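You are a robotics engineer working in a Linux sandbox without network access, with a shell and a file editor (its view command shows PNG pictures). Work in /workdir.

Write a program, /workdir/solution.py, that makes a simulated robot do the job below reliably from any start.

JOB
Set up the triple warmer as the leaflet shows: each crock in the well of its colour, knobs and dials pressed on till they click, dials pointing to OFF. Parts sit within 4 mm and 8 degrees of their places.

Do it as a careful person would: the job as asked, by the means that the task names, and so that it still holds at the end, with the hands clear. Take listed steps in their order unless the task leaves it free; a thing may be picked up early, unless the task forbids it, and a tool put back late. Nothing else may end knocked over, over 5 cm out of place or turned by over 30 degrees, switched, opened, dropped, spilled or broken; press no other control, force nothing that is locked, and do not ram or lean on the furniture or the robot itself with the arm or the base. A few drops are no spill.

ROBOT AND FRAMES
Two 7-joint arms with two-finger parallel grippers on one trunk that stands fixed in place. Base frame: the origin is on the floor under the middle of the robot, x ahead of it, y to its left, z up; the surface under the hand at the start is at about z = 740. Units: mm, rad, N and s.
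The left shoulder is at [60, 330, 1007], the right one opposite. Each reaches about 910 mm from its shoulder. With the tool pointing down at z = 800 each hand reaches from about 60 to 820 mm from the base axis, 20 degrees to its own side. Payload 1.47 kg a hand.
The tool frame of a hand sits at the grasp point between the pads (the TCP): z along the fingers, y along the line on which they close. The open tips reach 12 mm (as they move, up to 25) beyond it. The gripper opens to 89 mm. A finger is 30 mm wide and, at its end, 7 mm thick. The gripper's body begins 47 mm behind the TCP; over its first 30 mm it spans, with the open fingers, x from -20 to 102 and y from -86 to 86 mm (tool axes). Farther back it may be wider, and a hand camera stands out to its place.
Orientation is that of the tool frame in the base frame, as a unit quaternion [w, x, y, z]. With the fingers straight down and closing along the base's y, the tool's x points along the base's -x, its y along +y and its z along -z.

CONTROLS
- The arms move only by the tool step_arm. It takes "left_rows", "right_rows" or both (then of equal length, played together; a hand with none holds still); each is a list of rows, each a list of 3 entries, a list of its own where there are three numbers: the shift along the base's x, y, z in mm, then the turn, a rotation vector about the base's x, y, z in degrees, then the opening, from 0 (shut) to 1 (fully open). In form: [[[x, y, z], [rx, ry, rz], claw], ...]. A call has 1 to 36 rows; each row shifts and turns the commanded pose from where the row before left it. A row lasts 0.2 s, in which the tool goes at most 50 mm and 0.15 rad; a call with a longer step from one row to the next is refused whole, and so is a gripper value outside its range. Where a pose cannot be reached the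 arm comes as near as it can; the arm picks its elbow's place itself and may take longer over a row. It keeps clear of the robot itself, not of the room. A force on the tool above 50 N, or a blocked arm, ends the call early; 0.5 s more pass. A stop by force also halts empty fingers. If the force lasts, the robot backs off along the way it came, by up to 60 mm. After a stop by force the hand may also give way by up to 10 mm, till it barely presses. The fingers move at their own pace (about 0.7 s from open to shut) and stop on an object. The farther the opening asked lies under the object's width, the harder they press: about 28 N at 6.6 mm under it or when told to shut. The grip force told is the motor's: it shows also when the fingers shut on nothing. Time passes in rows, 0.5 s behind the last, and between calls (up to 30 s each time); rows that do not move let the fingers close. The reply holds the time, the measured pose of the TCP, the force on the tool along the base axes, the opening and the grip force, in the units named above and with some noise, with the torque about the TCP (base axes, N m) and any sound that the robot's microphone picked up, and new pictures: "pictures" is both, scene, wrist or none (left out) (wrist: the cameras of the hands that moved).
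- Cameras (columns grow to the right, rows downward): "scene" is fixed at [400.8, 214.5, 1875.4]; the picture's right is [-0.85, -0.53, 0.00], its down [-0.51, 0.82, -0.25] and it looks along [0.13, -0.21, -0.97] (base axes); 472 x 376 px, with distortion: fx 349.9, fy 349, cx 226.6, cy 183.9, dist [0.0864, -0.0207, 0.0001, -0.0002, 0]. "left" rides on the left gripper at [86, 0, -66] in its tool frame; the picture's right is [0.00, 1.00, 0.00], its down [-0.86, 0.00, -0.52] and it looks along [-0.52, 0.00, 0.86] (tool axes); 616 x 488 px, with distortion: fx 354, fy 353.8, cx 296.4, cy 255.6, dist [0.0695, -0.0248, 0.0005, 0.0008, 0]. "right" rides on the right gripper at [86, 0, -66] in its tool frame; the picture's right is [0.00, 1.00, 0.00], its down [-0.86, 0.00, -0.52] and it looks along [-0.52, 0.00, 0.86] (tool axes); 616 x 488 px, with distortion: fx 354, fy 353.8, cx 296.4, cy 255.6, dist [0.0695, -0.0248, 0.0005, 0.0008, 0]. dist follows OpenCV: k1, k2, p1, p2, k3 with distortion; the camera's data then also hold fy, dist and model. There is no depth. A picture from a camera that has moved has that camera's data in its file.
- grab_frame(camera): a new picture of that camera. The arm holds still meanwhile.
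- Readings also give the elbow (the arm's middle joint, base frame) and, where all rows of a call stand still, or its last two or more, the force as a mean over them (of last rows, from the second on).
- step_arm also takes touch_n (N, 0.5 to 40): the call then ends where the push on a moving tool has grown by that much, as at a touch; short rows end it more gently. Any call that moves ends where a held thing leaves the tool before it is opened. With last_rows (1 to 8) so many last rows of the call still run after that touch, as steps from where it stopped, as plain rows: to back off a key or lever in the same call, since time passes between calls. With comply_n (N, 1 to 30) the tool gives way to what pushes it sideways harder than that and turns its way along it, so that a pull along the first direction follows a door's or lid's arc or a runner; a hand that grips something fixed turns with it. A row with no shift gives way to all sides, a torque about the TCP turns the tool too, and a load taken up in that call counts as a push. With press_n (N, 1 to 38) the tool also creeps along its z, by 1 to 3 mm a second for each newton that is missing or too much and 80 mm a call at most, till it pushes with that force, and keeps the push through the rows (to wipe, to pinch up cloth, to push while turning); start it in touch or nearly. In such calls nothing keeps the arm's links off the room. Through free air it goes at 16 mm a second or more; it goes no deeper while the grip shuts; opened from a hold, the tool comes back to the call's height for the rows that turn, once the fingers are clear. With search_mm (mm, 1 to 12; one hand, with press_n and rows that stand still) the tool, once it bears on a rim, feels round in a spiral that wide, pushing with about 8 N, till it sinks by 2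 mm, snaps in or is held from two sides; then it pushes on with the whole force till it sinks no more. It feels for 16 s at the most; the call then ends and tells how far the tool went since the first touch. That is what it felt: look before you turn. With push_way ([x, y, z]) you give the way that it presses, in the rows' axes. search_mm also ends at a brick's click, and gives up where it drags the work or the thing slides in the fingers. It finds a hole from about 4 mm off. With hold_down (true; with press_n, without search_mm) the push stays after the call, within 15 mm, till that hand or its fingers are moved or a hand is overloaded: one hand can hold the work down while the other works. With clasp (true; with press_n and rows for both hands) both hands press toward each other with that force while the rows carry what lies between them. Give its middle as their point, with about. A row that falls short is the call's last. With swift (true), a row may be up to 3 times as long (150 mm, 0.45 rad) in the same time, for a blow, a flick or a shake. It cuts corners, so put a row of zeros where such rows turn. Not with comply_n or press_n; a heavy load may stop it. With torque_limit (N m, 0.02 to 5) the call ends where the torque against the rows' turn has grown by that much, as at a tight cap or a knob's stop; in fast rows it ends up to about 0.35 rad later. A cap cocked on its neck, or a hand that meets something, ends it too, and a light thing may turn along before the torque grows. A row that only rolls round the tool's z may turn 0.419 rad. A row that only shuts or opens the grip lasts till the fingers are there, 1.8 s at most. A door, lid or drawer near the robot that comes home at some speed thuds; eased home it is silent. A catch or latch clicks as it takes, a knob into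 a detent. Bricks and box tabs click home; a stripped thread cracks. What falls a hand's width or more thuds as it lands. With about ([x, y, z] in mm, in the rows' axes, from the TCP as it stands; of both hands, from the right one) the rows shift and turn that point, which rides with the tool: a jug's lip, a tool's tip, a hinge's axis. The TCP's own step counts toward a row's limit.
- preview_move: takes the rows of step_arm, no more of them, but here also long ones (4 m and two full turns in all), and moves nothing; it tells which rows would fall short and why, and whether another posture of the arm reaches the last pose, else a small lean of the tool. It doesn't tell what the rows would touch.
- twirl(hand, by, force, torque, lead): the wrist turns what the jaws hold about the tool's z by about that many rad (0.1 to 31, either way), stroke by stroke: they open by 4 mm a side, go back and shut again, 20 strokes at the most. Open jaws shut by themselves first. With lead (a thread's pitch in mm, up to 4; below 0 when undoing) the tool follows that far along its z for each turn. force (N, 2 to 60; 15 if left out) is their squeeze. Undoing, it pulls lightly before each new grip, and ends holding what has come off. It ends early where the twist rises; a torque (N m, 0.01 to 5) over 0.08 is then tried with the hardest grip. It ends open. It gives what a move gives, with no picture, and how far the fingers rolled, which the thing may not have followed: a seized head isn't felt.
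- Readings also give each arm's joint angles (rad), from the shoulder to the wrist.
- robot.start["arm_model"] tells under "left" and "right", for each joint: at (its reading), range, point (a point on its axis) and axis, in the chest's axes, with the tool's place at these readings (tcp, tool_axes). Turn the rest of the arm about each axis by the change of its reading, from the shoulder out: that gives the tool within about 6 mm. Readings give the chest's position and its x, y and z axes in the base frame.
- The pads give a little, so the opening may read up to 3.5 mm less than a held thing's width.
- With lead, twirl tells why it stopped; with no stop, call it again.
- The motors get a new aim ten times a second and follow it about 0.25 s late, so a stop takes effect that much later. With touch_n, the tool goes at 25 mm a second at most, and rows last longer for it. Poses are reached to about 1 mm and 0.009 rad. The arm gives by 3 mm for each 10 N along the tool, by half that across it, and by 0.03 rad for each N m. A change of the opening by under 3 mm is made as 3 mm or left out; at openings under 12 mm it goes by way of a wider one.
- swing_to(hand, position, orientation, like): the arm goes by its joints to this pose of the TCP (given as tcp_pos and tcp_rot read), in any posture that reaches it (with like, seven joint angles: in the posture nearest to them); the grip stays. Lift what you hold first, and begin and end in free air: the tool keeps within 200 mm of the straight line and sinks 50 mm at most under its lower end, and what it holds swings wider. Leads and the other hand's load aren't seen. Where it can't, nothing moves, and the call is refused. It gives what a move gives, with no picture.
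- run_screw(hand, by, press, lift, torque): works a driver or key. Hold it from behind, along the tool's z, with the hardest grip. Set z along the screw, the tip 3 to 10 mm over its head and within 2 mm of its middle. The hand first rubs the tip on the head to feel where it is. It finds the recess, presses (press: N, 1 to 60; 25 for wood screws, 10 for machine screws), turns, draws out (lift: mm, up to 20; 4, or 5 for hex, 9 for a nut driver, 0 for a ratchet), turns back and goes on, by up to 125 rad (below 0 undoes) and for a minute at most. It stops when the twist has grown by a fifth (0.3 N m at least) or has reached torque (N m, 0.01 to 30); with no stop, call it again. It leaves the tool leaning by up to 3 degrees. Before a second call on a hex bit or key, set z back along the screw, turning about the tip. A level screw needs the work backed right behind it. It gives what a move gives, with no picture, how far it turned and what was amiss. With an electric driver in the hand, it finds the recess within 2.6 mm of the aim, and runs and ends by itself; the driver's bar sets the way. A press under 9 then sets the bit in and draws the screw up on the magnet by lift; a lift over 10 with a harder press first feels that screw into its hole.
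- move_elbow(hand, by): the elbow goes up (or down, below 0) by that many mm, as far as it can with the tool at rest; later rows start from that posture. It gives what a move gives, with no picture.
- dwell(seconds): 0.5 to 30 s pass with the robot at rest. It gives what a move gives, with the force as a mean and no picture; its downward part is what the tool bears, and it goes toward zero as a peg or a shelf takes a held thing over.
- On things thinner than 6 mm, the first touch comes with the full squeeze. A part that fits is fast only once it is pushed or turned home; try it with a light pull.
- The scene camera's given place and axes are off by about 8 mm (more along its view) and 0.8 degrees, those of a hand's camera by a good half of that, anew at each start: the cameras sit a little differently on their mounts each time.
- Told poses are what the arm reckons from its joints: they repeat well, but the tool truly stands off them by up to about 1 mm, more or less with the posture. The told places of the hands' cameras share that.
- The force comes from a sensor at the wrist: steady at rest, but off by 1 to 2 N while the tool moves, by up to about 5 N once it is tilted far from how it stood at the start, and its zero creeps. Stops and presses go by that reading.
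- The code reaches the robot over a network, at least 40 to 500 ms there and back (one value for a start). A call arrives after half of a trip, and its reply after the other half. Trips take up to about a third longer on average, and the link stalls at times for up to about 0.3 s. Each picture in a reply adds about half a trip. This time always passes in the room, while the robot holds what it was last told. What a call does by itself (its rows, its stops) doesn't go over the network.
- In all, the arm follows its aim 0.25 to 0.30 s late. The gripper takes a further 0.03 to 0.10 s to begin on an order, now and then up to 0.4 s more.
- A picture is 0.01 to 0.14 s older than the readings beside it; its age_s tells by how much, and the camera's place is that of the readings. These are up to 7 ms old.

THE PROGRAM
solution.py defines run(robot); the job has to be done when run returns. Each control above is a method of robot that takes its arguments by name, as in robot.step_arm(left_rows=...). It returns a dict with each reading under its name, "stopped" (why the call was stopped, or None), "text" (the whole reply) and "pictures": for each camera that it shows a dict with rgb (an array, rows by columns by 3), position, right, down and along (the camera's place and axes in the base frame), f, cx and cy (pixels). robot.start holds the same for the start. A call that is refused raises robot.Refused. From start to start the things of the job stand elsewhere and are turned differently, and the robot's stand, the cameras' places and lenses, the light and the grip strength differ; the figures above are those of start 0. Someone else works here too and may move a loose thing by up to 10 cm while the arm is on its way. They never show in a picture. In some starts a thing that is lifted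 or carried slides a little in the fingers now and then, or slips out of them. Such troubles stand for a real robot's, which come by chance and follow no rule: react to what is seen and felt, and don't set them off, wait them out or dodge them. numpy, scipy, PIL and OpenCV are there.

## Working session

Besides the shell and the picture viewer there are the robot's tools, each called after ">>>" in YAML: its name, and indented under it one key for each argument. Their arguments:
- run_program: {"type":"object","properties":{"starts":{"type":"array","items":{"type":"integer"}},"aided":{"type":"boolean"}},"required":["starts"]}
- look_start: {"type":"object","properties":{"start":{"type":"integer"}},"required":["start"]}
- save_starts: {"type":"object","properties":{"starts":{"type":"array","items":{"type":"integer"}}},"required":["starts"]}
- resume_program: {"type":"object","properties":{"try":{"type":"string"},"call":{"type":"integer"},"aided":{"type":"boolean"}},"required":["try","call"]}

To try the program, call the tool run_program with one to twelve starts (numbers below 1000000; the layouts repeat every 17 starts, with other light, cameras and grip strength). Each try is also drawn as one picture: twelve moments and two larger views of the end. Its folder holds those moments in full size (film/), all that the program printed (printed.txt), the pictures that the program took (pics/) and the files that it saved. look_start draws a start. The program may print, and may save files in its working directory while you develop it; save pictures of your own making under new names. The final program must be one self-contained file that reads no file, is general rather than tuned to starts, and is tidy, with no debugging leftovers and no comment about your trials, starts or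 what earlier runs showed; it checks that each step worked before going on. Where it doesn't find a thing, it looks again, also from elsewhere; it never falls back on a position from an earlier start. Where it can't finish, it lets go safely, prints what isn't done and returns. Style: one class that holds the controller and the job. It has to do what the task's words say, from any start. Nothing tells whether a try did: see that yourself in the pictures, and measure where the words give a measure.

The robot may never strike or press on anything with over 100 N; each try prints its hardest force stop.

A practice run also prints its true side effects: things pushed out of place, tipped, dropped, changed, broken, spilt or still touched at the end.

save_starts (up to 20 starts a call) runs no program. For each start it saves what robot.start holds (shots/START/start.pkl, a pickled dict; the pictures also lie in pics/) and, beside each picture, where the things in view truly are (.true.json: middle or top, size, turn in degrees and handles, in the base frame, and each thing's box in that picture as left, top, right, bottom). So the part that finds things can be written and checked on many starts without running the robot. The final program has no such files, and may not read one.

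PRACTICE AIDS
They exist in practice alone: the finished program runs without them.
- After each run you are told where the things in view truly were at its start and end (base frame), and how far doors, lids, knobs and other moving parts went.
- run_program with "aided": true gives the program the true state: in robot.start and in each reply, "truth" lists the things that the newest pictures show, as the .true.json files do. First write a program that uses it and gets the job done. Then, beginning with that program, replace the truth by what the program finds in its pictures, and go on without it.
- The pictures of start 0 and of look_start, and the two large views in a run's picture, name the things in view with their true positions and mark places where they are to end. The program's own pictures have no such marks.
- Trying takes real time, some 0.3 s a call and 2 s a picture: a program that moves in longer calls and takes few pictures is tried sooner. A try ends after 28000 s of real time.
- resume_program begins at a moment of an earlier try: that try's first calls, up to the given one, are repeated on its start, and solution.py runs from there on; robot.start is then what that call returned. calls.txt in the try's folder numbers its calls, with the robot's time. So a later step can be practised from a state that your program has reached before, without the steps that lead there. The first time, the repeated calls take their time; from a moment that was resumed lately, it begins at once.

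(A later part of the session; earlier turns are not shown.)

```bash
cd /workdir && wc -l src/*.py && cat build.sh && grep -n "def " src/f_plan.py src/g_job.py
```

```text
   248 src/a_geometry.py
   235 src/b_vision.py
    73 src/c_models.py
   301 src/d_parts.py
   118 src/e_scene.py
   174 src/f_plan.py
  1026 src/g_job.py
  2175 total
cd /workdir; cat src/*.py > solution.py; [ "$1" = final ] || cat dev/tail.py >> solution.py; (cd /tmp && python -c "
import sys; sys.dont_write_bytecode=True; sys.path.insert(0,'/workdir'); import solution")
src/f_plan.py:27:def list_seats():
src/f_plan.py:41:def new_part(match):
src/f_plan.py:45:def distance_between(part, other):
src/f_plan.py:49:def suits(part, seat):
src/f_plan.py:54:def grips_of(kind):
src/f_plan.py:70:def lift_for(entry):
src/f_plan.py:75:def way_out(tools):
src/f_plan.py:81:def lifted(tools, height, way=None):
src/f_plan.py:85:def padded_gripper(*openings):
src/f_plan.py:89:def efforts(hand, tools, lift, balls, floors, obstacles, bound=np.inf, way=None, gripping=True):
src/f_plan.py:114:def pushing_tools():
src/f_plan.py:122:def pressing_tools(leans, rolls=(0,), asides=(0,)):
src/f_plan.py:130:def viewpoints(targets, distance, yaws, tilts, aims):
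src/f_plan.py:138:def nearest_hand(place):
src/f_plan.py:142:def parked(hand):
src/f_plan.py:146:def detours(hand, count):
src/f_plan.py:153:def raised(hand, joints):
src/f_plan.py:165:def swing_stops(hand, start, end):
src/g_job.py:15:    def __init__(self, robot):
src/g_job.py:34:    def command(self, control, **arguments):
src/g_job.py:40:    def tool(self, hand):
src/g_job.py:45:    def joints(self, hand):
src/g_job.py:48:    def opening(self, hand):
src/g_job.py:51:    def force(self, hand):
src/g_job.py:54:    def step(self, hand, offset=(0, 0, 0), rotation=(0, 0, 0), rows=1, **options):
src/g_job.py:60:    def glide(self, hand, goal, speed=100.0, **options):
src/g_job.py:67:    def set_opening(self, hand, opening):
src/g_job.py:73:    def check_load(self, hand):
src/g_job.py:80:    def swing(self, hand, goal, joints, splits=3):
src/g_job.py:98:    def travel(self, hand, goal):
src/g_job.py:105:    def park(self, hand):
src/g_job.py:109:    def route(self, hand, goal):
src/g_job.py:126:    def best_way(self, hand, goal, middles):
src/g_job.py:145:    def room(self, hand, joints):
src/g_job.py:155:    def look(self, hand):
src/g_job.py:162:    def known_parts(self, without=None):
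src/g_job.py:165:    def loose_parts(self):
src/g_job.py:168:    def lost_parts(self):
src/g_job.py:171:    def screens(self, without=None):
src/g_job.py:176:    def obstacles(self, hand, without=None):
src/g_job.py:182:    def floor_levels(self, place, radius):
src/g_job.py:190:    def on_warmer(self, part):
src/g_job.py:194:    def open_views(self, hand, tools):
src/g_job.py:201:    def eyes_at(self, hand, tools):
src/g_job.py:204:    def coverage(self, hand, eyes, points):
src/g_job.py:210:    def tour(self, hand, tools):
src/g_job.py:220:    def find_warmer(self):
src/g_job.py:228:    def move_deck(self, deck):
src/g_job.py:234:    def calibrate_camera(self, hand):
src/g_job.py:252:    def scan(self, hand, middle, half, most):
src/g_job.py:269:    def side_of_table(self, hand):
src/g_job.py:272:    def scan_side(self, hand):
src/g_job.py:275:    def survey(self):
src/g_job.py:295:    def map_table(self, views):
src/g_job.py:310:    def missing(self):
src/g_job.py:314:    def sightings(self, views):
src/g_job.py:328:    def find_parts(self, views):
src/g_job.py:333:    def find_leaning_parts(self, hand):
src/g_job.py:342:    def name_crocks(self):
src/g_job.py:347:    def is_open(self, place):
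src/g_job.py:355:    def is_credible(self, match, without=None):
src/g_job.py:363:    def match(self, kind, views, place, without=None):
src/g_job.py:374:    def comb(self, kind, views, middle, half=(97, 97)):
src/g_job.py:390:    def views_around(self, place):
src/g_job.py:395:    def check_neighbours(self, views):
src/g_job.py:407:    def search(self, part):
src/g_job.py:425:    def could_be(self, part, match):
src/g_job.py:432:    def find_again(self, part):
src/g_job.py:447:    def views_of(self, points, count, distances, screens, hand):
src/g_job.py:470:    def close_views(self, part, count, hand=None):
src/g_job.py:480:    def locate(self, part, views):
src/g_job.py:501:    def measure(self, part):
src/g_job.py:511:    def track_deck(self, hand):
src/g_job.py:520:    def find_deck_again(self):
src/g_job.py:533:    def seat_pose(self, seat):
src/g_job.py:538:    def seat_goals(self, seat):
src/g_job.py:541:    def plan_move(self, part, goals, goal_costs, entry=0, keep_spin=False):
src/g_job.py:576:    def plan_seating(self, part, seat):
src/g_job.py:581:    def onward_costs(self, part, poses, goals, goal_costs, entry):
src/g_job.py:595:    def free_places(self, part):
src/g_job.py:616:    def plan_relay(self, part):
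src/g_job.py:634:    def shove_gains(self, part, offsets):
src/g_job.py:646:    def plan_shove(self, part):
src/g_job.py:680:    def pick_up(self, part, move):
src/g_job.py:702:    def confirm(self, part, view):
src/g_job.py:713:    def back_off(self, hand, way=None):
src/g_job.py:719:    def drag(self, hand, offset):
src/g_job.py:726:    def let_go(self, hand):
src/g_job.py:732:    def see_load(self, view):
src/g_job.py:741:        def fitted(aside, drop, lean, sag):
src/g_job.py:757:    def see_seat(self, hand, seat):
src/g_job.py:766:    def see_carrier(self, seat, views):
src/g_job.py:773:    def seated_tool(self, hand, seat):
src/g_job.py:780:    def lower(self, hand, goal, seat):
src/g_job.py:788:    def insert(self, hand, seat, move):
src/g_job.py:805:    def set_down(self, planned):
src/g_job.py:824:    def put_back(self):
src/g_job.py:834:    def sits_in(self, seat, views):
src/g_job.py:851:    def check_seated(self, seat):
src/g_job.py:860:    def press_home(self, seat):
src/g_job.py:885:    def parts_for(self, seat):
src/g_job.py:888:    def relay(self, part):
src/g_job.py:896:    def shove(self, part):
src/g_job.py:913:    def effort_to_take(self, part, later=False, gone=()):
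src/g_job.py:922:    def make_room(self, part):
src/g_job.py:933:    def fetch_out(self, part):
src/g_job.py:942:    def fetch(self, seat):
src/g_job.py:958:    def advance(self, seat):
src/g_job.py:984:    def attempt(self, step, *arguments):
src/g_job.py:1002:    def install(self, kind):
src/g_job.py:1012:    def run(self):
src/g_job.py:1025:def run(robot):
```

```bash
cd /workdir && cat src/f_plan.py && sed -n 1,260p src/g_job.py
```

```text
# ---------------------------------------------------------------------------------------------
# Grips and seats
# ---------------------------------------------------------------------------------------------

# Where a part can be gripped, the best site first: a frame whose y is the line of closing, and the width there.
GRIP_SITES = {
    "rest": [(shift(z=72), 54), (shift(z=15), 30), (shift(z=44) @ turn("z", 90), 6)],
    "dial": [(shift(z=11), 31), (shift(z=7), 31), (shift(z=9) @ turn("x", 90), 18), (shift(z=15.5), 31)],
    "crock": [(shift(0, 43.5, 64), 16), (shift(0, -43.5, 64), 16),
              (shift(40, 0, 37.5) @ turn("z", 90) @ turn("x", 90), 75)],
    "lid": [(shift(z=23.5), 12.8)],
    "knob": [(shift(z=22.5), 30), (shift(z=5.5), 20.8), (shift(z=13.5) @ turn("x", 90), 27)],
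    "cup": [(shift(z=48), 34), (shift(z=31), 34), (shift(z=31) @ turn("x", 90), 62)]}
SPINS = turn("z", np.arange(0, 360, 15.0))
NUDGES = shift(*np.vstack([[0, 0, 0], spot(SPINS[::4], 2.5)]).T)
STEEPEST_TOOL, MOST_EFFORT = 81, 14.0

# Per kind, in the leaflet's order: what carries it, its foot's x and z there, and how far it slides in.
SEATING = {"rest": ("deck", SLOT_X, -20, 22), "dial": ("deck", SHAFT_X, 0, 12), "crock": ("deck", WELL_X, -46, 46),
           "lid": ("crock", 0, 68, 7), "knob": ("lid", 0, 14, 14), "cup": ("deck", POCKET[0], -25, 25)}
PRESSED_ON = ("dial", "knob")
LEVEL = {"rest": 1.5, "dial": 6, "crock": 2, "lid": 2, "knob": 7, "cup": 4}
RELAY_TILTS = {"rest": [(90,)], "crock": [(0,), (84,)], "lid": [(0,)], "dial": [(0, 12), (90, 108)],
               "knob": [(0, 12), (85, 112)], "cup": [(0, 8), (90,)]}


def list_seats():
    """All seats in the order of work; in each step the one farthest from its parts comes first."""
    seats = []
    for kind, (base, x, z, entry) in SEATING.items():
        colours = [None] if kind == "cup" else list(STATIONS)[::1 if base != "deck" else -1]
        for colour in colours:
            carrier = next((seat for seat in seats if (seat.kind, seat.colour) == (base, colour)), None)
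            y = 0 if carrier else STATIONS.get(colour, POCKET[1])
            seats.append(Record(kind=kind, colour=colour, name=" ".join(filter(None, (colour, kind))), carrier=carrier,
                                offset=shift(x, y, z) @ turn("z", 90 * (kind == "dial")), entry=entry,
                                part=None, hand=None, clicked=False, presses=0, done=False))
    return seats


def new_part(match):
    return Record(kind=match.kind, pose=match.pose, shade=match.shade, colour=None, lost_at=None, places=[], tries=0)


def distance_between(part, other):
    return np.linalg.norm(middle_of(part.kind, part.pose) - middle_of(other.kind, other.pose))


def suits(part, seat):
    return part.kind == seat.kind and part.colour in (None, seat.colour)


@functools.cache
def grips_of(kind):
    """Families of grips: tool poses in the part's frame that share a site and a lean about the closing axis."""
    families = []
    nips = [(1.3, 0), (1.2, 13.8), (1.2, -13.8), (3, 12), (3, -12)] * (kind == "rest")
    depth, aside = np.array(list(itertools.product((4, 6, 8.5, 13), (-7, 0, 7))) + nips).T
    costs = (np.maximum(12 - np.minimum(depth, 15 - np.abs(aside)), 0) / 8) ** 2 + 0.01 * np.abs(aside)
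    for (rank, (site, width)), lean in itertools.product(enumerate(GRIP_SITES[kind]), range(-180, 180, 10)):
        tools = site @ turn("y", -lean) @ POINT_DOWN @ shift(aside, 0, depth - tip_reach(width))
        balls = gripper_balls(width + 4)
        free = clearance(carry(tools, balls[:, :3]), balls[:, 3], [(np.eye(4), SHAPES[kind].solid)]) > 1.2
        if free.any():
            extra = min((lean / 16) ** 2, abs(lean) / 10) if kind == "crock" else 0.5 * rank ** 2
            families.append(Record(site=site, width=width, lean=lean, tools=tools[free], costs=costs[free] + extra))
    return families


def lift_for(entry):
    """How high a part is lifted before and after it is carried, if it slides so far into its goal."""
    return 45 + max(entry, 15)


def way_out(tools):
    """The direction nearest to up in which the fingers slide off what they hold."""
    closing = tools[..., :3, 1]
    return unit(UP - closing[..., 2:] * closing)


def lifted(tools, height, way=None):
    return shift(*np.moveaxis(height * (way_out(tools) if way is None else way), -1, 0)) @ tools


def padded_gripper(*openings):
    return np.vstack([finger_balls(opening) for opening in openings] + [GRIPPER_BODY + [0, 0, 0, 5]])


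def efforts(hand, tools, lift, balls, floors, obstacles, bound=np.inf, way=None, gripping=True):
    """Cost of coming to each tool pose from above, or along another way; a grip should close about level.

    It is infinite where the arm can't do it, and where it exceeds the bound.
    """
    tilt, roll = angle_between(tools[..., :3, 2], -UP), np.abs(tools[..., 2, 1]) * gripping
    costs = np.where((tilt < STEEPEST_TOOL) & (roll < 0.52),
                     0.5 * (tilt / 35) ** 2 + 12 * np.maximum(roll - 0.15, 0), np.inf)
    joints = np.zeros((2,) + costs.shape + (7,))
    for level, height in enumerate((0, lift)):
        live = costs < bound
        joints[level][live], strain = posture(hand, lifted(tools[live], height, way))
        costs[live] += 0.5 * strain
    costs[np.ptp(joints, axis=0).max(-1) > 0.9] = np.inf
    for solids, heights, wanted in ((floors, [0], 4.5), (obstacles, [0, 0.25 * lift, 0.6 * lift], 9.0)):
        live = costs < bound
        gaps = np.min([clearance(carry(lifted(tools[live], height, way), balls[:, :3]), balls[:, 3], solids, wanted)
                       for height in heights], 0)
        costs[live] += np.where(gaps > 1, 1.5 * (1 - gaps / wanted) ** 2, np.inf)
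    live = costs < bound
    gaps = clearance(*arm_balls(hand, joints[:, live]), obstacles).min(0)
    costs[live] += np.where(gaps > 8, (1 - gaps / 30) ** 2, np.inf)
    return np.where(costs < bound, costs, np.inf)


def pushing_tools():
    """Tool poses whose closed fingers push the origin along x, with their flat or their edge, upright or leaning."""
    yaw, lean, aside = np.array(list(itertools.product(range(0, 360, 90), range(-40, 41, 10), (0, -0.6, 0.6)))).T
    along, across = np.where(yaw % 180, [[7], [15]], [[15], [7]])
    rise = across * np.abs(np.sin(np.radians(lean)))
    return shift(-along, aside * across, rise) @ turn("x", lean) @ turn("z", yaw) @ POINT_DOWN @ shift(z=-tip_reach(0))


def pressing_tools(leans, rolls=(0,), asides=(0,)):
    """Tool poses whose closed fingertips touch the origin from above: flat, or with their edge where they lean."""
    lean, roll, aside = np.array(list(itertools.product(leans, rolls, asides))).T
    along, across = np.where(roll % 180, [[6], [15]], [[14], [7]])
    tips = turn("y", -lean) @ shift(along * np.sign(lean), aside * across) @ turn("z", roll)
    return (SPINS[:, None] @ tips @ POINT_DOWN @ shift(z=-tip_reach(0))).reshape(-1, 4, 4)


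def viewpoints(targets, distance, yaws, tilts, aims):
    """Tool poses from which the camera sees the targets, at an angle aim off the tool's axis."""
    yaw, tilt, aim = np.array(list(itertools.product(yaws, tilts, aims))).T
    back = shift(distance * np.sin(np.radians(aim)), 0, -distance * np.cos(np.radians(aim))) @ shift(*-CAMERA_AT)
    tools = shift(*np.reshape(targets, (-1, 3)).T)[:, None] @ turn("z", yaw) @ turn("y", -tilt) @ POINT_DOWN @ back
    return tools.reshape(-1, 4, 4)


def nearest_hand(place):
    return min(HANDS, key=lambda hand: np.linalg.norm(SHOULDER[hand] - place))


def parked(hand):
    return shift(330, 330 * SIDE[hand], 1090) @ turn("y", -10) @ POINT_DOWN


def detours(hand, count):
    """Postures picked at random in the free air over the table."""
    x, y, z, yaw = np.random.uniform((380, 50, 970, -45), (540, 380, 1040, 45), (10 * count, 4)).T
    joints, strain = posture(hand, shift(x, y * SIDE[hand], z) @ turn("z", yaw) @ turn("y", -10) @ POINT_DOWN)
    return joints[np.isfinite(strain)][:count]


def raised(hand, joints):
    """Postures above this one: with the tool drawn up to two heights, if that can be, and with the shoulder raised."""
    tool, postures = arm_frames(hand, joints)[2], []
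    inward = unit((SHOULDER[hand] - spot(tool)) * [1, 1, 0])
    options = shift(*(np.array([0, 30, 60, 100, 150, -40, -80])[:, None] * inward).T) @ tool
    for rise, level in ((20, 950), (60, 1020)):
        options[:, 2, 3] = max(tool[2, 3] + rise, level)
        drawn_up, strain = posture(hand, options)
        postures += list(drawn_up[np.isfinite(strain)][:1])
    return postures + [joints - [0, 0.4, 0, 0, 0, 0, 0]]


def swing_stops(hand, start, end):
    """Cuts a swing into pieces that stay near their straight lines; gives the joint angles at their ends."""
    places = spot(arm_frames(hand, np.linspace(start, end, 15))[2])
    stray = np.linalg.norm(places[:, None] - np.linspace(places[0], places[-1], 40), axis=2).min(1).max()
    if stray < 160 and places[:, 2].min() > places[[0, -1], 2].min() - 35:
        return [end]
    middle = (start + end) / 2
    return swing_stops(hand, start, middle) + swing_stops(hand, middle, end)


# ---------------------------------------------------------------------------------------------
# The controller and the job
# ---------------------------------------------------------------------------------------------

MOST_TRIES = 12
LEAST_SUPPORT = 0.36
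TAP_HEADINGS = (180, 120, 240, 60, 300, 0)


class Setback(Exception):
    """A step went wrong; it may work when tried again after a new look."""


class WarmerSetup:
    def __init__(self, robot):
        self.robot = robot
        self.readings = dict(robot.start)
        self.claw = dict.fromkeys(HANDS, 1.0)
        self.mount = dict.fromkeys(HANDS)
        self.lens = {}
        self.away = set(HANDS)
        self.load = None
        self.deck, self.deck_lost = None, False
        self.deck_seen_by = {}
        self.parts, self.seats = [], list_seats()
        self.board, self.ridges, self.reserved = None, [], []
        self.snapped = False
        self.setbacks = 0
        self.floors = [UNKNOWN_TABLE]
        self.fixtures = [(shift(y=490), WALL_SOLID)]

    # ----- The robot -------------------------------------------------------------------------

    def command(self, control, **arguments):
        reply = getattr(self.robot, control)(**arguments)
        self.readings.update(reply)
        self.snapped |= "heard: snap" in reply["text"]
        return reply

    def tool(self, hand):
        pose = shift(*self.readings[hand + "_tcp_pos"])
        pose[:3, :3] = Rotation.from_quat(np.roll(self.readings[hand + "_tcp_rot"], -1)).as_matrix()
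        return pose

    def joints(self, hand):
        return np.array(self.readings[hand + "_joint angles"])

    def opening(self, hand):
        return self.readings[hand + "_opening"]

    def force(self, hand):
        return np.array(self.readings[hand + "_contact_force"])

    def step(self, hand, offset=(0, 0, 0), rotation=(0, 0, 0), rows=1, **options):
        row = [(np.array(offset) / rows).tolist(), (np.array(rotation) / rows).tolist(), self.claw[hand]]
        reply = self.command("step_arm", **{hand + "_rows": [row] * rows}, **options)
        self.check_load(hand)
        return reply

    def glide(self, hand, goal, speed=100.0, **options):
        """Moves in a straight line; tells whether something stopped the move."""
        here = self.tool(hand)
        offset, rotation = spot(goal) - spot(here), untwist(goal @ inverse(here))[3:]
        rows = np.ceil(max(np.linalg.norm(offset) / (0.2 * speed), np.linalg.norm(rotation) / 4))
        return bool(self.step(hand, offset, rotation, int(np.clip(rows, 1, 36)), **options)["stopped"])

    def set_opening(self, hand, opening):
        claw = float(np.clip(opening / FULL_OPENING, 0, 1))
        if claw != self.claw[hand]:
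            self.claw[hand] = claw
            self.step(hand)

    def check_load(self, hand):
        if self.load and (self.opening(hand) < max(self.load.width - 6, self.load.width / 2)
                          or "left the tool" in str(self.readings["stopped"])):
            part, self.load = self.load.part, None
            part.lost_at = spot(self.tool(hand))
            raise Setback(f"the {part.kind} slipped out of the fingers")

    def swing(self, hand, goal, joints, splits=3):
        """Swings to a pose with these joint angles; a swing that is refused is made in halves."""
        try:
            reply = self.command("swing_to", hand=hand, position=spot(goal).tolist(), like=joints.tolist(),
                                 orientation=np.roll(Rotation.from_matrix(goal[:3, :3]).as_quat(), 1).tolist())
        except self.robot.Refused:
            if not splits:
                raise
            middle = (self.joints(hand) + joints) / 2
            self.swing(hand, arm_frames(hand, middle)[2], middle, splits - 1)
            self.swing(hand, goal, joints, splits - 1)
            return
        self.check_load(hand)
        if "left the tool" in str(reply["stopped"]):
            self.swing(hand, goal, joints)
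        elif reply["stopped"]:
            raise Setback(f"the {hand} arm was stopped on its way: {reply['stopped']}")

    def travel(self, hand, goal):
        """Swings through free air, by way of higher poses where the direct way isn't clear."""
        for other in self.away - {hand}:
            self.park(other)
        self.away.add(hand)
        self.route(hand, goal)

    def park(self, hand):
        self.route(hand, parked(hand))
        self.away.discard(hand)

    def route(self, hand, goal):
        """Swings to a pose; where that fails, it tries again from a little higher and by a detour."""
        middles = [[], [posture(hand, parked(hand))[0]]]
        for _ in range(6):
            way = self.best_way(hand, goal, middles)
            try:
                for stop in way:
                    for joints in swing_stops(hand, self.joints(hand), stop):
                        self.swing(hand, goal if joints is way[-1] else arm_frames(hand, joints)[2], joints)
                if way:
                    return
            except self.robot.Refused:
                if self.tool(hand)[2, 3] < 980:
                    self.glide(hand, shift(z=35) @ self.tool(hand), 25, touch_n=5)
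            middles = [[joints] for joints in detours(hand, 3)]
        raise Setback(f"the {hand} arm found no way")

    def best_way(self, hand, goal, middles):
        """The joint angles at the stops of a clear way to a pose through one of these middles, if there is one."""
        ends = start, end = np.array([self.joints(hand), posture(hand, goal)[0]])
        if not middles[0] and self.room(hand, np.linspace(start, end, 30)).min() > 25:
            return [end]
        end_places, end_gaps = spot(arm_frames(hand, ends)[2]), self.room(hand, ends)
        firsts, lasts = ([[]] + [[stop] for stop in raised(hand, joints)] for joints in ends)
        best, least_cost = [], np.inf
        for first, middle, last in itertools.product(firsts, middles, lasts):
            way = first + middle + last + [end]
            path = np.vstack([np.linspace(a, b, 25) for a, b in zip([start] + way, way)])
            places, gaps = spot(arm_frames(hand, path)[2]), self.room(hand, path)
            wanted = (end_gaps + 0.2 * np.linalg.norm(places[:, None] - end_places, axis=2)).min(1, initial=5) - 1
            shortfall = np.max(wanted - gaps, initial=0)
            cost = len(way) - min(gaps.min(), 25) / 3 - gaps.mean() / 5 + bool(self.load) * places[:, 2].max() / 50
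            if shortfall < 6 and cost + 10 * shortfall < least_cost:
                best, least_cost = way, cost + 10 * shortfall
        return best

    def room(self, hand, joints):
        """How far the arm, its gripper and its load stay from everything, at each set of joint angles."""
        balls = padded_gripper(self.opening(hand))
        if self.load:
            hull = carry(self.load.pose, SHAPES[self.load.part.kind].hull)
            balls = np.vstack([balls, np.c_[hull, np.zeros(len(hull))]])
        solids = self.floors + self.obstacles(hand, self.load and self.load.part)
        return np.minimum(clearance(carry(arm_frames(hand, joints)[2], balls[:, :3]), balls[:, 3], solids, 40.0),
                          clearance(*arm_balls(hand, joints), solids, 40.0))

    def look(self, hand):
        picture = self.command("grab_frame", camera=hand)["pictures"][hand]
        self.lens[hand] = make_view(picture, hand, self.tool(hand), self.opening(hand), self.mount[hand])
        return self.lens[hand]

    # ----- What is where ---------------------------------------------------------------------

    def known_parts(self, without=None):
        return [part for part in self.parts if part is not without and part.lost_at is None]

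    def loose_parts(self):
        return [part for part in self.known_parts() if not any(part is seat.part for seat in self.seats)]

    def lost_parts(self):
        return [part for part in self.parts if part.lost_at is not None and part.tries < MOST_TRIES]

    def screens(self, without=None):
        """The warmer and the parts as obstacles, each where it was last seen."""
        things = [(part.pose, SHAPES[part.kind].solid) for part in self.known_parts(without)]
        return things + self.ridges + ([] if self.deck is None else [(self.deck, warmer_solid)])

    def obstacles(self, hand, without=None):
        other = -SIDE[hand]
        idle_arm = (shift(y=330 * other), box((0, 440), (-70, 70), (1055, 1500)))
        pedestals = [(shift(*SHOULDER[side]), PEDESTAL_SOLID) for side in HANDS]
        return self.screens(without) + self.fixtures + self.reserved + pedestals + [idle_arm]

    def floor_levels(self, place, radius):
        """Heights of the surfaces that lie within a radius of a place."""
        points = np.vstack([circle(radius)[0], circle(radius / 2)[0], [0, 0, 0]]) + [place[0], place[1], TABLE_Z + 5]
        heights = np.full(len(points), TABLE_Z)
        for pose, solid in self.floors[1:] + [(self.deck, WARMER_BLOCK)]:
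            heights[solid(carry(inverse(pose), points)) < 0] = pose[2, 3]
        return np.unique(heights)

    def on_warmer(self, part):
        place = middle_of(part.kind, part.pose)
        return place[2] > TABLE_Z + 20 and WARMER_BLOCK(spot(inverse(self.deck), *place) * [1, 1, 0]) < 8

    def open_views(self, hand, tools):
        """Those tool poses that the arm can take with room to spare, and the strain of each."""
        joints, strain = posture(hand, tools)
        good = np.isfinite(strain) & (joints[:, 5] > 0)
        good[good] = self.room(hand, joints[good]) > 12
        return tools[good], strain[good] + 0.15 * np.abs(joints[good, 6])

    def eyes_at(self, hand, tools):
        return tools @ inverse(self.lens[hand].tool) @ self.lens[hand].eye

    def coverage(self, hand, eyes, points):
        """How well a camera at each of these poses would show each point, from 0 to 1."""
        view = Record(**{**vars(self.lens[hand]), "eye": np.eye(4)})
        free = cv2.erode(view.free, np.ones((21, 21), np.uint8))
        return sample(free, project(view, carry(inverse(eyes), points)))

    def tour(self, hand, tools):
        """Takes a picture from each of these poses, always going on to the nearest."""
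        tools, views = list(tools), []
        self.set_opening(hand, 0)
        while tools:
            distances = np.abs(posture(hand, np.array(tools))[0] - self.joints(hand)).max(1)
            self.travel(hand, tools.pop(distances.argmin()))
            views.append(self.look(hand))
        return views

    def find_warmer(self):
        for x, y in ((520, 120), (520, -120), (430, 0), (600, 0), (520, 280), (520, -280)):
            hand = "left" if y > 0 else "right"
            deck = locate_deck(*self.tour(hand, [shift(x, y, 1090) @ turn("y", -38) @ POINT_DOWN]))
            if deck is not None:
                return deck
        raise Setback("the warmer wasn't found")

    def move_deck(self, deck):
        for seat in self.seats:
            if seat.part:
                seat.part.pose = deck @ inverse(self.deck) @ seat.part.pose
        self.deck = deck

    def calibrate_camera(self, hand):
        """Finds the camera's error on its mount from views of the deck that differ as much as they can."""
        target = spot(self.deck, y=60 * SIDE[hand])
        tools = viewpoints(target, 240, range(-165, 166, 15), range(-15, 61, 15), (31, 16))
        tools, costs = self.open_views(hand, tools)
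        costs = 0.4 * costs + np.maximum(angle_between(spot(tools, *CAMERA_AT) - target, UP) - 40, 0) / 20
        chosen = [costs.argmin()]
        while len(chosen) < 6:
            novelty = np.linalg.norm(tools[:, None, :3, :3] - tools[chosen, :3, :3], axis=(2, 3)).min(1)
            chosen.append(np.argmax(novelty - costs))
        views = self.tour(hand, tools[chosen])
        best = max((calibrate(self.deck @ shift(x, y), views) for x in (0, -9, 9) for y in (0, -9, 9)),
                   key=lambda result: result.support)
        if best.support < 0.6:
            raise Setback(f"the {hand} camera's pictures don't match the warmer")
        self.deck = self.deck_seen_by[hand] = best.deck
        self.mount[hand] = best.mount

    def scan(self, hand, middle, half, most):
        """Takes pictures from above until they cover a part of the table."""
        points = plan_grid((middle[0], middle[1], TABLE_Z + 35), half, 25).reshape(-1, 3)
        targets = plan_grid((middle[0], middle[1], TABLE_Z + 15), half, 70) + np.random.uniform(0, 50, 3) * [1, 1, 0]
        tools, costs = self.open_views(hand, viewpoints(targets, 380, range(-90, 91, 30), (20, 35, 50), (31,)))
        if not len(tools):
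            return []
        self.set_opening(hand, 0)
        eyes = self.eyes_at(hand, tools)
```

```bash
cd /workdir && sed -n 260,680p src/g_job.py
```

```text
        eyes = self.eyes_at(hand, tools)
        steepness = np.clip((48 - angle_between(spot(eyes)[:, None] - points, UP)) / 20, 0, 1)
        quality, seen, chosen = self.coverage(hand, eyes, points) * steepness, np.zeros(len(points)), []
        while len(chosen) < most and (len(chosen) < 2 or np.mean(0.2 ** seen) > 0.05):
            chosen.append(np.argmax(quality @ 0.2 ** seen / (1 + 0.3 * costs)))
            seen += quality[chosen[-1]]
            costs[np.linalg.norm(spot(eyes) - spot(eyes[chosen[-1]]), axis=1) < 100] += 5
        return self.tour(hand, tools[chosen])

    def side_of_table(self, hand):
        return spot(self.deck) + [-45, 285 * SIDE[hand], 0], (265, 290)

    def scan_side(self, hand):
        return self.scan(hand, *self.side_of_table(hand), 7)

    def survey(self):
        """Finds the warmer, its surroundings and all the parts."""
        self.parts, self.ridges, self.floors = [], [], [UNKNOWN_TABLE]
        self.deck = self.find_warmer()
        self.fixtures = [(shift(y=self.deck[1, 3] + 595), WALL_SOLID),
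                         (self.deck @ shift(160, 0, -DECK_HEIGHT), box((0, 300), (-300, 300), (0, 300)))]
        views = []
        for hand in sorted(HANDS, key=lambda hand: hand not in self.away):
            self.calibrate_camera(hand)
            views += self.scan_side(hand)
        self.map_table(views)
        self.find_parts(views)
        for hand in 2 * sorted(HANDS, key=lambda hand: hand not in self.away):
            if self.missing():
                self.find_leaning_parts(hand)
        if self.missing():
            raise Setback("not found: " + ", ".join(self.missing()))
        self.name_crocks()
        return True

    def map_table(self, views):
        """Places the mats, the slotted board, the leaflet and the wall."""
        top, low = (plan_of(views, self.deck, TABLE_Z + height) for height in (BOARD_HEIGHT, 0))
        x, y, _ = np.moveaxis(carry(inverse(self.deck), top.grid), -1, 0)
        mats = [locate_flat(top, views, MAT, (side * y > 280) & (np.abs(x) < 200)) for side in (1, -1)]
        self.board = locate_flat(top, views, BOARD, (x < -130) & (x > -280) & (np.abs(y) < 150))
        flats = [(pose, MAT_SOLID) for pose in mats] + [(self.board, BOARD_SOLID)]
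        self.floors = [TABLE] + [flat for flat in flats if flat[0] is not None]
        if self.board is not None:
            self.ridges = [(self.board @ shift(x, y), RIDGE_SOLID) for x in (-6.5, 6.5) for y in HOLDERS]
        leaflet = locate_leaflet(low, (x > 130) & (np.abs(y) < 150))
        leaflet = self.fixtures[-1] if leaflet is None else (leaflet @ turn("y", LEAFLET_LEAN), LEAFLET_SOLID)
        wall = shift(y=locate_side(low, self.deck, 1))
        self.fixtures = [(wall, WALL_SOLID), (wall, SILL_SOLID), leaflet]

    def missing(self):
        found = [part.kind for part in self.known_parts()]
        return [kind for kind in SEATING if found.count(kind) < sum(seat.kind == kind for seat in self.seats)]

    def sightings(self, views):
        """Matches in these pictures for the parts that are missing, the large ones first."""
        for cue, kinds in (("crock", ["crock"]), ("lid", ["lid"]), ("holder", ["rest"]),
                           ("small", ["dial", "knob", "cup", "rest"])):
            if not set(kinds) & set(self.missing()):
                continue
            if cue == "holder":
                places = [] if self.board is None else [spot(self.board, y=offset) for offset in HOLDERS]
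            else:
                places = likely_places(cue, views, self.deck)
            for place in itertools.islice(filter(self.is_open, places), 30):
                matches = [self.match(kind, views, place) for kind in kinds if kind in self.missing()]
                yield from sorted(filter(None, matches), key=lambda match: -match.support)[:1]

    def find_parts(self, views):
        for part in map(new_part, self.sightings(views)):
            if not self.on_warmer(part):
                self.parts.append(part)

    def find_leaning_parts(self, hand):
        """Looks over one side of the table again, now also for parts that don't rest on a level surface."""
        views = self.scan_side(hand)
        self.find_parts(views)
        for kind in self.missing():
            candidates = map(new_part, self.comb(kind, views, *self.side_of_table(hand)))
            self.parts += itertools.islice((part for part in candidates if not self.on_warmer(part)
                                            and self.locate(part, self.close_views(part, 3))), 1)

    def name_crocks(self):
        crocks = [part for part in self.parts if part.kind == "crock"]
        for crock, colour in zip(sorted(crocks, key=lambda crock: -redness(crock.shade)), STATIONS):
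            crock.colour = colour

    def is_open(self, place):
        """Whether a place lies on the table, off the leaflet and off the parts that are known."""
        x, y, _ = spot(inverse(self.deck), *place)
        point = np.array([[place[0], place[1], TABLE_Z + 15]])
        return (-310 < x < 300 and abs(y) < 600 and clearance(point, np.zeros(1), self.fixtures) > 0
                and all(np.linalg.norm((middle_of(part.kind, part.pose) - place)[:2]) > SHAPES[part.kind].radius
                        for part in self.known_parts()))

    def is_credible(self, match, without=None):
        """Whether the pictures bear a match out, and it is neither a known part nor reaches into something."""
        hull, middle = carry(match.pose, SHAPES[match.kind].hull), middle_of(match.kind, match.pose)
        twins = [part for part in self.known_parts(without) if part.kind == match.kind]
        return (match.support > LEAST_SUPPORT
                and clearance(hull, np.zeros(len(hull)), self.screens(without) + self.floors + self.fixtures) > -6
                and all(np.linalg.norm(middle_of(part.kind, part.pose) - middle) > 12 for part in twins))

    def match(self, kind, views, place, without=None):
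        """The best match of a kind of part that rests on a level surface near a place, if it is credible."""
        views = [view for view in views if sample(view.free, project(view, place[None]))[0] > 0.5]
        views = sorted(views, key=lambda view: np.linalg.norm(spot(view.eye) - place))[:4]
        if not views:
            return None
        screens, reach = self.screens(without), 27 if kind == "cup" else 12
        match = hunt(kind, views, place, reach, self.floor_levels(place, reach + SHAPES[kind].radius), screens)
        match.shade = shade(kind, match.pose, views)
        return match if self.is_credible(match, without) and (without or colour_suits(kind, match.shade)) else None

    def comb(self, kind, views, middle, half=(97, 97)):
        """Matches of a part at any attitude around a place, the best first; the edges of known things don't count."""
        if not views:
            return []
        known = [(self.deck, deck_outline)] + [(part.pose, SHAPES[part.kind].outline) for part in self.known_parts()]
        screens = self.screens()
        views = [without_outlines(view, known, screens) for view in views]
        places = np.vstack([plan_grid((middle[0], middle[1], TABLE_Z + CUBE * level), half, CUBE).reshape(-1, 3)
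                            for level in (0.5, 1.5, 2.5)])
        gaps = clearance(places[:, None], np.zeros(1), screens + self.floors, 200.0)
        places = places[gaps < CUBE / 2 + np.hypot(SHAPES[kind].radius, SHAPES[kind].height / 2)]
        matches = [refined(kind, pose, views, screens) for pose in rummage(kind, views, places, screens)[:50]]
        matches = [polished(match, views, screens) for match in distinct(matches)[:5]]
        return [Record(**vars(match), shade=shade(kind, match.pose, views))
                for match in distinct(matches) if self.is_credible(match)][:3]

    def views_around(self, place):
        points = plan_grid((place[0], place[1], TABLE_Z + 30), (91, 91), 45).reshape(-1, 3)
        points[WARMER_BLOCK(carry(inverse(self.deck), points)) < 0, 2] += DECK_HEIGHT - 20
        return self.views_of(points, 5, (270, 330), self.screens(), nearest_hand(place))

    def check_neighbours(self, views):
        """Takes those loose parts for lost that these pictures should show but don't."""
        for part in self.loose_parts():
            outline, screens = SHAPES[part.kind].outline, self.screens(part)
            near = [view for view in views if shows_well(view, outline, part.pose, screens)]
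            if near:
                match = refined(part.kind, part.pose, near, screens)
                if support(outline, match.pose, near, screens) < (0.2 if len(near) == 1 else 0.3):
                    part.lost_at = middle_of(part.kind, part.pose)
                elif len(near) > 2 and match.support > LEAST_SUPPORT:
                    part.pose = match.pose

    def search(self, part):
        """Matches for a lost part: around where it was lost, then on the whole table, then on and by the warmer."""
        views = self.views_around(part.lost_at)
        self.check_neighbours(views)
        unmoved = views and refined(part.kind, part.pose, views, self.screens())
        if unmoved and unmoved.support > 0.2:
            yield Record(**vars(unmoved), shade=part.shade)
        yield from self.comb(part.kind, views, part.lost_at)
        yield from self.sightings(views)
        for hand in sorted(HANDS, key=lambda hand: hand != nearest_hand(part.lost_at)):
            views = self.scan_side(hand)
            self.check_neighbours(views)
            yield from self.sightings(views)
            yield from self.comb(part.kind, views, *self.side_of_table(hand))
        places = carry(self.deck, [(x, y, 0) for x in (-110, 90) for y in (-200, 0, 200)])
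        for place in sorted(places, key=lambda place: np.linalg.norm(place - part.lost_at)):
            yield from self.comb(part.kind, self.views_around(place), place)

    def could_be(self, part, match):
        """Whether a match has a part's kind, and a crock's colour too."""
        if match.kind == part.kind == "crock":
            crocks = [crock for crock in self.parts if crock.kind == "crock"]
            return part is min(crocks, key=lambda crock: abs(redness(crock.shade) - redness(match.shade)))
        return match.kind == part.kind

    def find_again(self, part):
        """Searches until a lost part turns up, this one or another."""
        part.tries += 1
        ghosts = []
        for match in self.search(part):
            found = next((other for other in [part] + self.lost_parts() if self.could_be(other, match)), None)
            if found and all(np.linalg.norm(spot(match.pose) - ghost) > 6 for ghost in ghosts):
                found.pose = match.pose
                if self.locate(found, self.close_views(found, 3)):
                    found.lost_at = None
                    return
                ghosts.append(spot(match.pose))
        part.tries = MOST_TRIES
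        raise Setback(f"the {part.kind} wasn't found again")

    def views_of(self, points, count, distances, screens, hand):
        """Takes pictures that show these points, from directions that differ; after setbacks, from new ones."""
        target = points.mean(0)
        self.set_opening(hand, 0)
        tools = np.vstack([viewpoints(target, distance, range(-165, 166, 15), range(-30, 61, 15), (25, 10))
                           for distance in distances])
        tools, costs = self.open_views(hand, tools)
        if not len(tools):
            return []
        eyes = self.eyes_at(hand, tools)
        sights = spot(eyes) - target
        costs += 3 * (1 - self.coverage(hand, eyes, points).mean(1)) + np.linalg.norm(sights, axis=1) / 100
        costs += np.maximum(np.abs(angle_between(sights, UP) - 36) - 6, 0) / 15
        costs += unit(sights) @ spot(turn("z", np.random.uniform(0, 360)), min(0.1 + 0.3 * self.setbacks, 1.5))
        near = np.argsort(costs)[:60 * count]
        hidden = [1 - in_sight(points, spot(eye), screens + self.fixtures).mean() for eye in eyes[near]]
        costs = costs[near] + 3 * np.array(hidden)
        chosen = [near[costs.argmin()]]
        while len(chosen) < count:
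            apart = angle_between(sights[near, None], sights[chosen]).min(1)
            chosen.append(near[np.argmin(costs + np.maximum(65 - apart, 0) / 20 + 2 * (apart < 20))])
        return self.tour(hand, tools[chosen])

    def close_views(self, part, count, hand=None):
        shape = SHAPES[part.kind]
        hull = carry(part.pose, shape.hull[::1 + len(shape.hull) // 12])
        points = np.vstack([hull, 2 * middle_of(part.kind, part.pose) - hull])
        views = self.views_of(points, count, shape.radius + np.array([175, 240]), self.screens(part),
                              hand or nearest_hand(spot(part.pose)))
        if not views:
            raise Setback(f"the camera can't get near the {part.kind}")
        return views

    def locate(self, part, views):
        """Brings a loose part's pose up to date from close views; tells whether it is there."""
        screens = self.screens(part)
        matches = [refined(part.kind, part.pose, views, screens),
                   self.match(part.kind, views, middle_of(part.kind, part.pose), part)]
        match = distinct(filter(None, matches))[0]
        if match.support < 0.5 or part.lost_at is not None:
            match = polished(match, views, screens)
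        if not self.is_credible(match, part):
            return False
        part.pose = fit_part(part.kind, match.pose, views, screens, (3, 3, 3, 5, 5, 5), rounds=((3, 2, 2),))
        if tilt_of(part.pose) < LEVEL[part.kind]:
            part.pose = fit_part(part.kind, levelled(part.kind, part.pose), views, screens, (2, 2, 2, 0.01, 0.01, 2),
                                 rounds=((3, 2),))
        if part.kind == "dial" and tilt_of(part.pose) < 60:
            marked = with_pointer(part.pose, views, screens)
            part.pose = flipped("dial", part.pose) if marked is None else marked
        elif part.kind == "cup":
            part.pose = with_mouth(part.pose, views, screens)
        return True

    def measure(self, part):
        """Checks that a part and those around it are where they were last seen."""
        views = self.close_views(part, 2 if tilt_of(part.pose) < 20 and not self.setbacks else 3)
        if not self.locate(part, views):
            part.lost_at = middle_of(part.kind, part.pose)
        self.check_neighbours(views)
        for other in [part] + self.lost_parts():
            if other.lost_at is not None:
                raise Setback(f"the {other.kind} isn't where it was")

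    def track_deck(self, hand):
        """Fits the warmer's pose to a hand's last picture, starting from where that hand first saw it."""
        view, screens, slack = self.lens[hand], self.screens()[:-1], (2, 2, 0.5, 0.01, 0.01, 0.5)
        deck = fit(deck_outline, self.deck_seen_by[hand], [view], slack, screens, ((8, 5), (3, 2, 2)))
        self.deck_lost = support(deck_outline, deck, [view], screens) < 0.3
        if self.deck_lost:
            raise Setback("the warmer isn't where it was")
        self.move_deck(deck)

    def find_deck_again(self):
        views = self.scan(nearest_hand(spot(self.deck)), spot(self.deck), (150, 240), 4)
        yaws = heading(self.deck[:3, 0]) + np.arange(-40, 41, 1.5)
        for _, deck in match_flat(plan_of(views, self.deck, self.deck[2, 3]), DECK, yaws)[:3]:
            deck = fit(deck_outline, deck, views, (4, 4, 1, 0.01, 0.01, 1))
            if support(deck_outline, deck, views) > 0.35:
                self.move_deck(deck)
                self.deck_seen_by, self.deck_lost = dict.fromkeys(HANDS, deck), False
                return
        raise Setback("the warmer wasn't found again")

    # ----- Planning --------------------------------------------------------------------------

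    def seat_pose(self, seat):
        if not seat.carrier:
            return self.deck @ seat.offset
        return (seat.carrier.part.pose if seat.carrier.part else self.seat_pose(seat.carrier)) @ seat.offset

    def seat_goals(self, seat):
        return self.seat_pose(seat) @ {"rest": SPINS[::12], "dial": SPINS[:1]}.get(seat.kind, SPINS)

    def plan_move(self, part, goals, goal_costs, entry=0, keep_spin=False):
        """The easiest way to take a part and bring it into one of the goal poses, or None.

        The part's spin about its own axis is free, unless it has to be kept.
        """
        spins = SPINS[::12] if part.kind == "rest" else SPINS @ turn("z", np.random.uniform(0, 15))
        if tilt_of(part.pose) > 16 and tilt_of(part.pose) < 164 and part.kind != "rest":
            spins = turn("z", heading(part.pose[2, :3])) @ SPINS[[0, 1, 2, 10, 11, 12, 13, 14, 22, 23]]
        lift, best = lift_for(entry), Record(cost=MOST_EFFORT)
        for spare in (14, 6):
            for hand in sorted(HANDS, key=lambda hand: hand != nearest_hand(spot(part.pose))):
                obstacles = self.obstacles(hand, part)
                for grip in sorted(grips_of(part.kind), key=lambda grip: abs(grip.lean)):
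                    setting = lift, padded_gripper(grip.width, grip.width + spare), self.floors, obstacles
                    picks = part.pose @ spins @ grip.tools[:, None]
                    way = part.pose[:3, 2] if part.kind == "crock" and grip.width < 20 else None
                    taking = efforts(hand, picks, *setting, best.cost, way)
                    if way is not None and tilt_of(part.pose) > 16:
                        taking = np.maximum(taking, efforts(hand, picks, *setting, best.cost))
                    taking += grip.costs[:, None]
                    rows = np.flatnonzero(taking.min(1) < best.cost)
                    if not len(rows):
                        continue
                    puts = (goals @ spins if keep_spin else goals) @ grip.tools[rows, None]
                    putting = goal_costs + efforts(hand, puts, *setting, best.cost - taking.min() - np.min(goal_costs))
                    for row, put, cost in zip(rows, puts, putting):
                        j = np.argmin(cost + taking[row] * keep_spin if keep_spin else cost)
                        i = j if keep_spin else taking[row].argmin()
                        if taking[row, i] + cost[j] < best.cost:
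                            best = Record(cost=taking[row, i] + cost[j], hand=hand, grip=grip, spare=spare, lift=lift,
                                          pick=picks[row, i], put=put[j], spin=spins[i], way=way)
            if hasattr(best, "hand"):
                return best
        return None

    def plan_seating(self, part, seat):
        if tilt_of(part.pose) > (16 if part.kind in ("crock", "lid") else 6) and part.kind != "rest":
            return None
        return self.plan_move(part, self.seat_goals(seat), 0, seat.entry, keep_spin=part.kind == "dial")

    def onward_costs(self, part, poses, goals, goal_costs, entry):
        """For each of these poses of a part, how much harder than from the best one its way into a goal pose is."""
        costs = np.full(len(poses), MOST_EFFORT)
        for hand, grip in itertools.product(HANDS, grips_of(part.kind)):
            balls = padded_gripper(grip.width, grip.width + 10)
            setting = lift_for(entry), balls, self.floors, self.obstacles(hand, part)
            picks, puts = poses[:, None] @ SPINS[::12] @ grip.tools[:, None, None], goals @ grip.tools[:, None]
            rough = grip.costs + efforts(hand, picks[:, ::7], *setting).min((1, 2))
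            if np.isfinite(rough).any():
                row = np.argmin(rough + efforts(hand, puts[:, ::2 * (len(goals) // 40) + 1], *setting).min(1))
                putting = grip.costs[row] + np.min(goal_costs + efforts(hand, puts[row], *setting))
                costs = np.minimum(costs, putting + efforts(hand, picks[row], *setting, MOST_EFFORT - putting).min(1))
        return np.minimum(costs - costs.min(), 6)

    def free_places(self, part):
        """Level places on the table with room around them, as poses, and their costs."""
        radius = SHAPES[part.kind].radius
        points = plan_grid(spot(self.deck, -20), (175, 540), 20).reshape(-1, 3)
        column = points[:, None] * [1, 1, 0] + [(0, 0, TABLE_Z + z) for z in (14, 30, 60)]
        gaps = clearance(column, np.zeros(3), self.screens(part) + self.fixtures, 110.0) - radius
        reach = np.min([np.linalg.norm((points - SHOULDER[hand])[:, :2], axis=1) for hand in HANDS], 0)
        costs = np.where(gaps > 15, (np.maximum(80 - gaps, 0) / 35) ** 2 + ((reach - 450) / 160) ** 2, np.inf)
        x, y, _ = carry(inverse(self.deck), points).T
        costs[(x > 70) & (np.abs(y) < 290)] = np.inf
        places, place_costs = list(part.places), []
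        for index in np.argsort(costs):
            if len(place_costs) == 8 or costs[index] > 8:
                break
            if all(np.linalg.norm((points[index] - other)[:2]) > 55 for other in places):
                levels = self.floor_levels(points[index], radius + 18)
                if len(levels) == 1:
                    places.append(np.r_[points[index, :2], levels[0]])
                    place_costs.append(costs[index])
        return np.reshape(places[len(part.places):], (-1, 3)), np.array(place_costs)

    def plan_relay(self, part):
        """A move that sets a part down where it is easy to go on from: upright if it can be, else on its side."""
        places, place_costs = self.free_places(part)
        seat = next(seat for seat in self.seats if suits(part, seat) and not seat.part)
        goals, costs, entry = self.seat_goals(seat), 0, seat.entry
        for tilts in map(np.array, RELAY_TILTS[part.kind] if len(places) else ()):
            lying = tilts[0] > 0
            stances = shift(z=2 * lying) @ stance(part.kind, tilts[:, None], np.arange(0, 360, 30.0))
            poses = shift(*places.T)[:, None] @ stances[:, None]
            onward = self.onward_costs(part, poses[0].reshape(-1, 4, 4), goals, costs, entry).reshape(len(places), -1)
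            onward = onward if lying else onward.min(1, keepdims=True) + 0 * onward
            costs = np.tile((np.abs(tilts - tilts[0])[:, None, None] / 15 + place_costs[:, None] + onward).ravel(), 2)
            goals, entry = np.vstack([poses.reshape(-1, 4, 4) @ spin for spin in SPINS[::12]]), 0
            move = self.plan_move(part, goals, costs - costs.min())
            if move:
                return move
        return None

    def shove_gains(self, part, offsets):
        """How much room a part would gain by each offset of some straight ways, as far as it can slide along them."""
        hull, middle = carry(part.pose, SHAPES[part.kind].hull), middle_of(part.kind, part.pose)
        things, places = self.screens(part) + self.fixtures, (middle + offsets)[..., None, :]
        gaps = clearance(hull + offsets[..., None, :] + 3 * UP, np.zeros(len(hull)), things + self.floors)
        borne = clearance(places - (np.ptp(hull[:, 2]) / 2 + 15) * UP, np.zeros(1), things + self.floors) < 0
        x, y, _ = np.moveaxis(carry(inverse(self.deck), middle + offsets), -1, 0)
        free = np.minimum.accumulate((gaps > min(gaps[0, 0], 0) - 1) & borne & (x > -220) & (np.abs(y) < 560), 1)
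        room = clearance(places + 35 * UP, np.zeros(1), things, 50 + SHAPES[part.kind].radius)
        lengths = np.linalg.norm(offsets, axis=-1)
        return np.where(free & (lengths > 5), room - room[0, 0] - lengths / 25, -np.inf)

    def plan_shove(self, part):
        """A stroke of the closed fingers that brings a part into the open, or None.

        They push the part from behind, or else drag it by its top.
        """
        hull, middle = carry(part.pose, SHAPES[part.kind].hull), middle_of(part.kind, part.pose)
        floor = hull[:, 2].min() if self.on_warmer(part) else self.floor_levels(middle, 5).max()
        low_tips = shift(z=floor + min(0.4 * np.ptp(hull[:, 2]), 8) - middle[2]) @ pushing_tools()
        high_tips = pressing_tools(range(0, 61, 10), range(0, 360, 90), (0, 0.5, -0.5))
        ways = spot(turn("z", heading(self.deck[:3, 0]) + np.arange(0, 360, 7.5)), 1)
        offsets = np.arange(0, 221, 10.0)[:, None] * ways[:, None]
        gains = self.shove_gains(part, offsets)
        rate_tools = functools.partial(efforts, lift=50, balls=padded_gripper(0), floors=self.floors, way=UP,
                                       gripping=False)
        best, most = None, -15
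        for drag, index, hand in itertools.product((False, True), np.argsort(-gains.max(1)), HANDS):
            if gains[index].max() - 10 * drag < most:
                continue
            way, others = ways[index], self.obstacles(hand, part)
            behind = shift(*middle - (np.max((middle - hull) @ way) + 10) * way) @ turn("z", heading(way))
            starts = shift(*(middle - 3 * way)[:2], hull[:, 2].max() - 2) @ high_tips if drag else behind @ low_tips
            costs = rate_tools(hand, starts, obstacles=others if drag else self.obstacles(hand))
            rows = np.argsort(costs)[:20]
            along = shift(*(offsets[index] + (0 if drag else 10) * way).T)[:, None] @ starts[rows]
            onward = np.maximum.accumulate(rate_tools(hand, along, obstacles=others))
            worth = gains[index, :, None] - 10 * drag - (costs[rows] + onward) / 2
            if worth.max() > most:
                (end, row), most = np.unravel_index(worth.argmax(), worth.shape), worth.max()
                best = Record(hand=hand, drag=drag, start=starts[rows[row]], end=along[end, row],
                              offset=offsets[index, end])
        return best

    # ----- Handling --------------------------------------------------------------------------

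    def pick_up(self, part, move):
```

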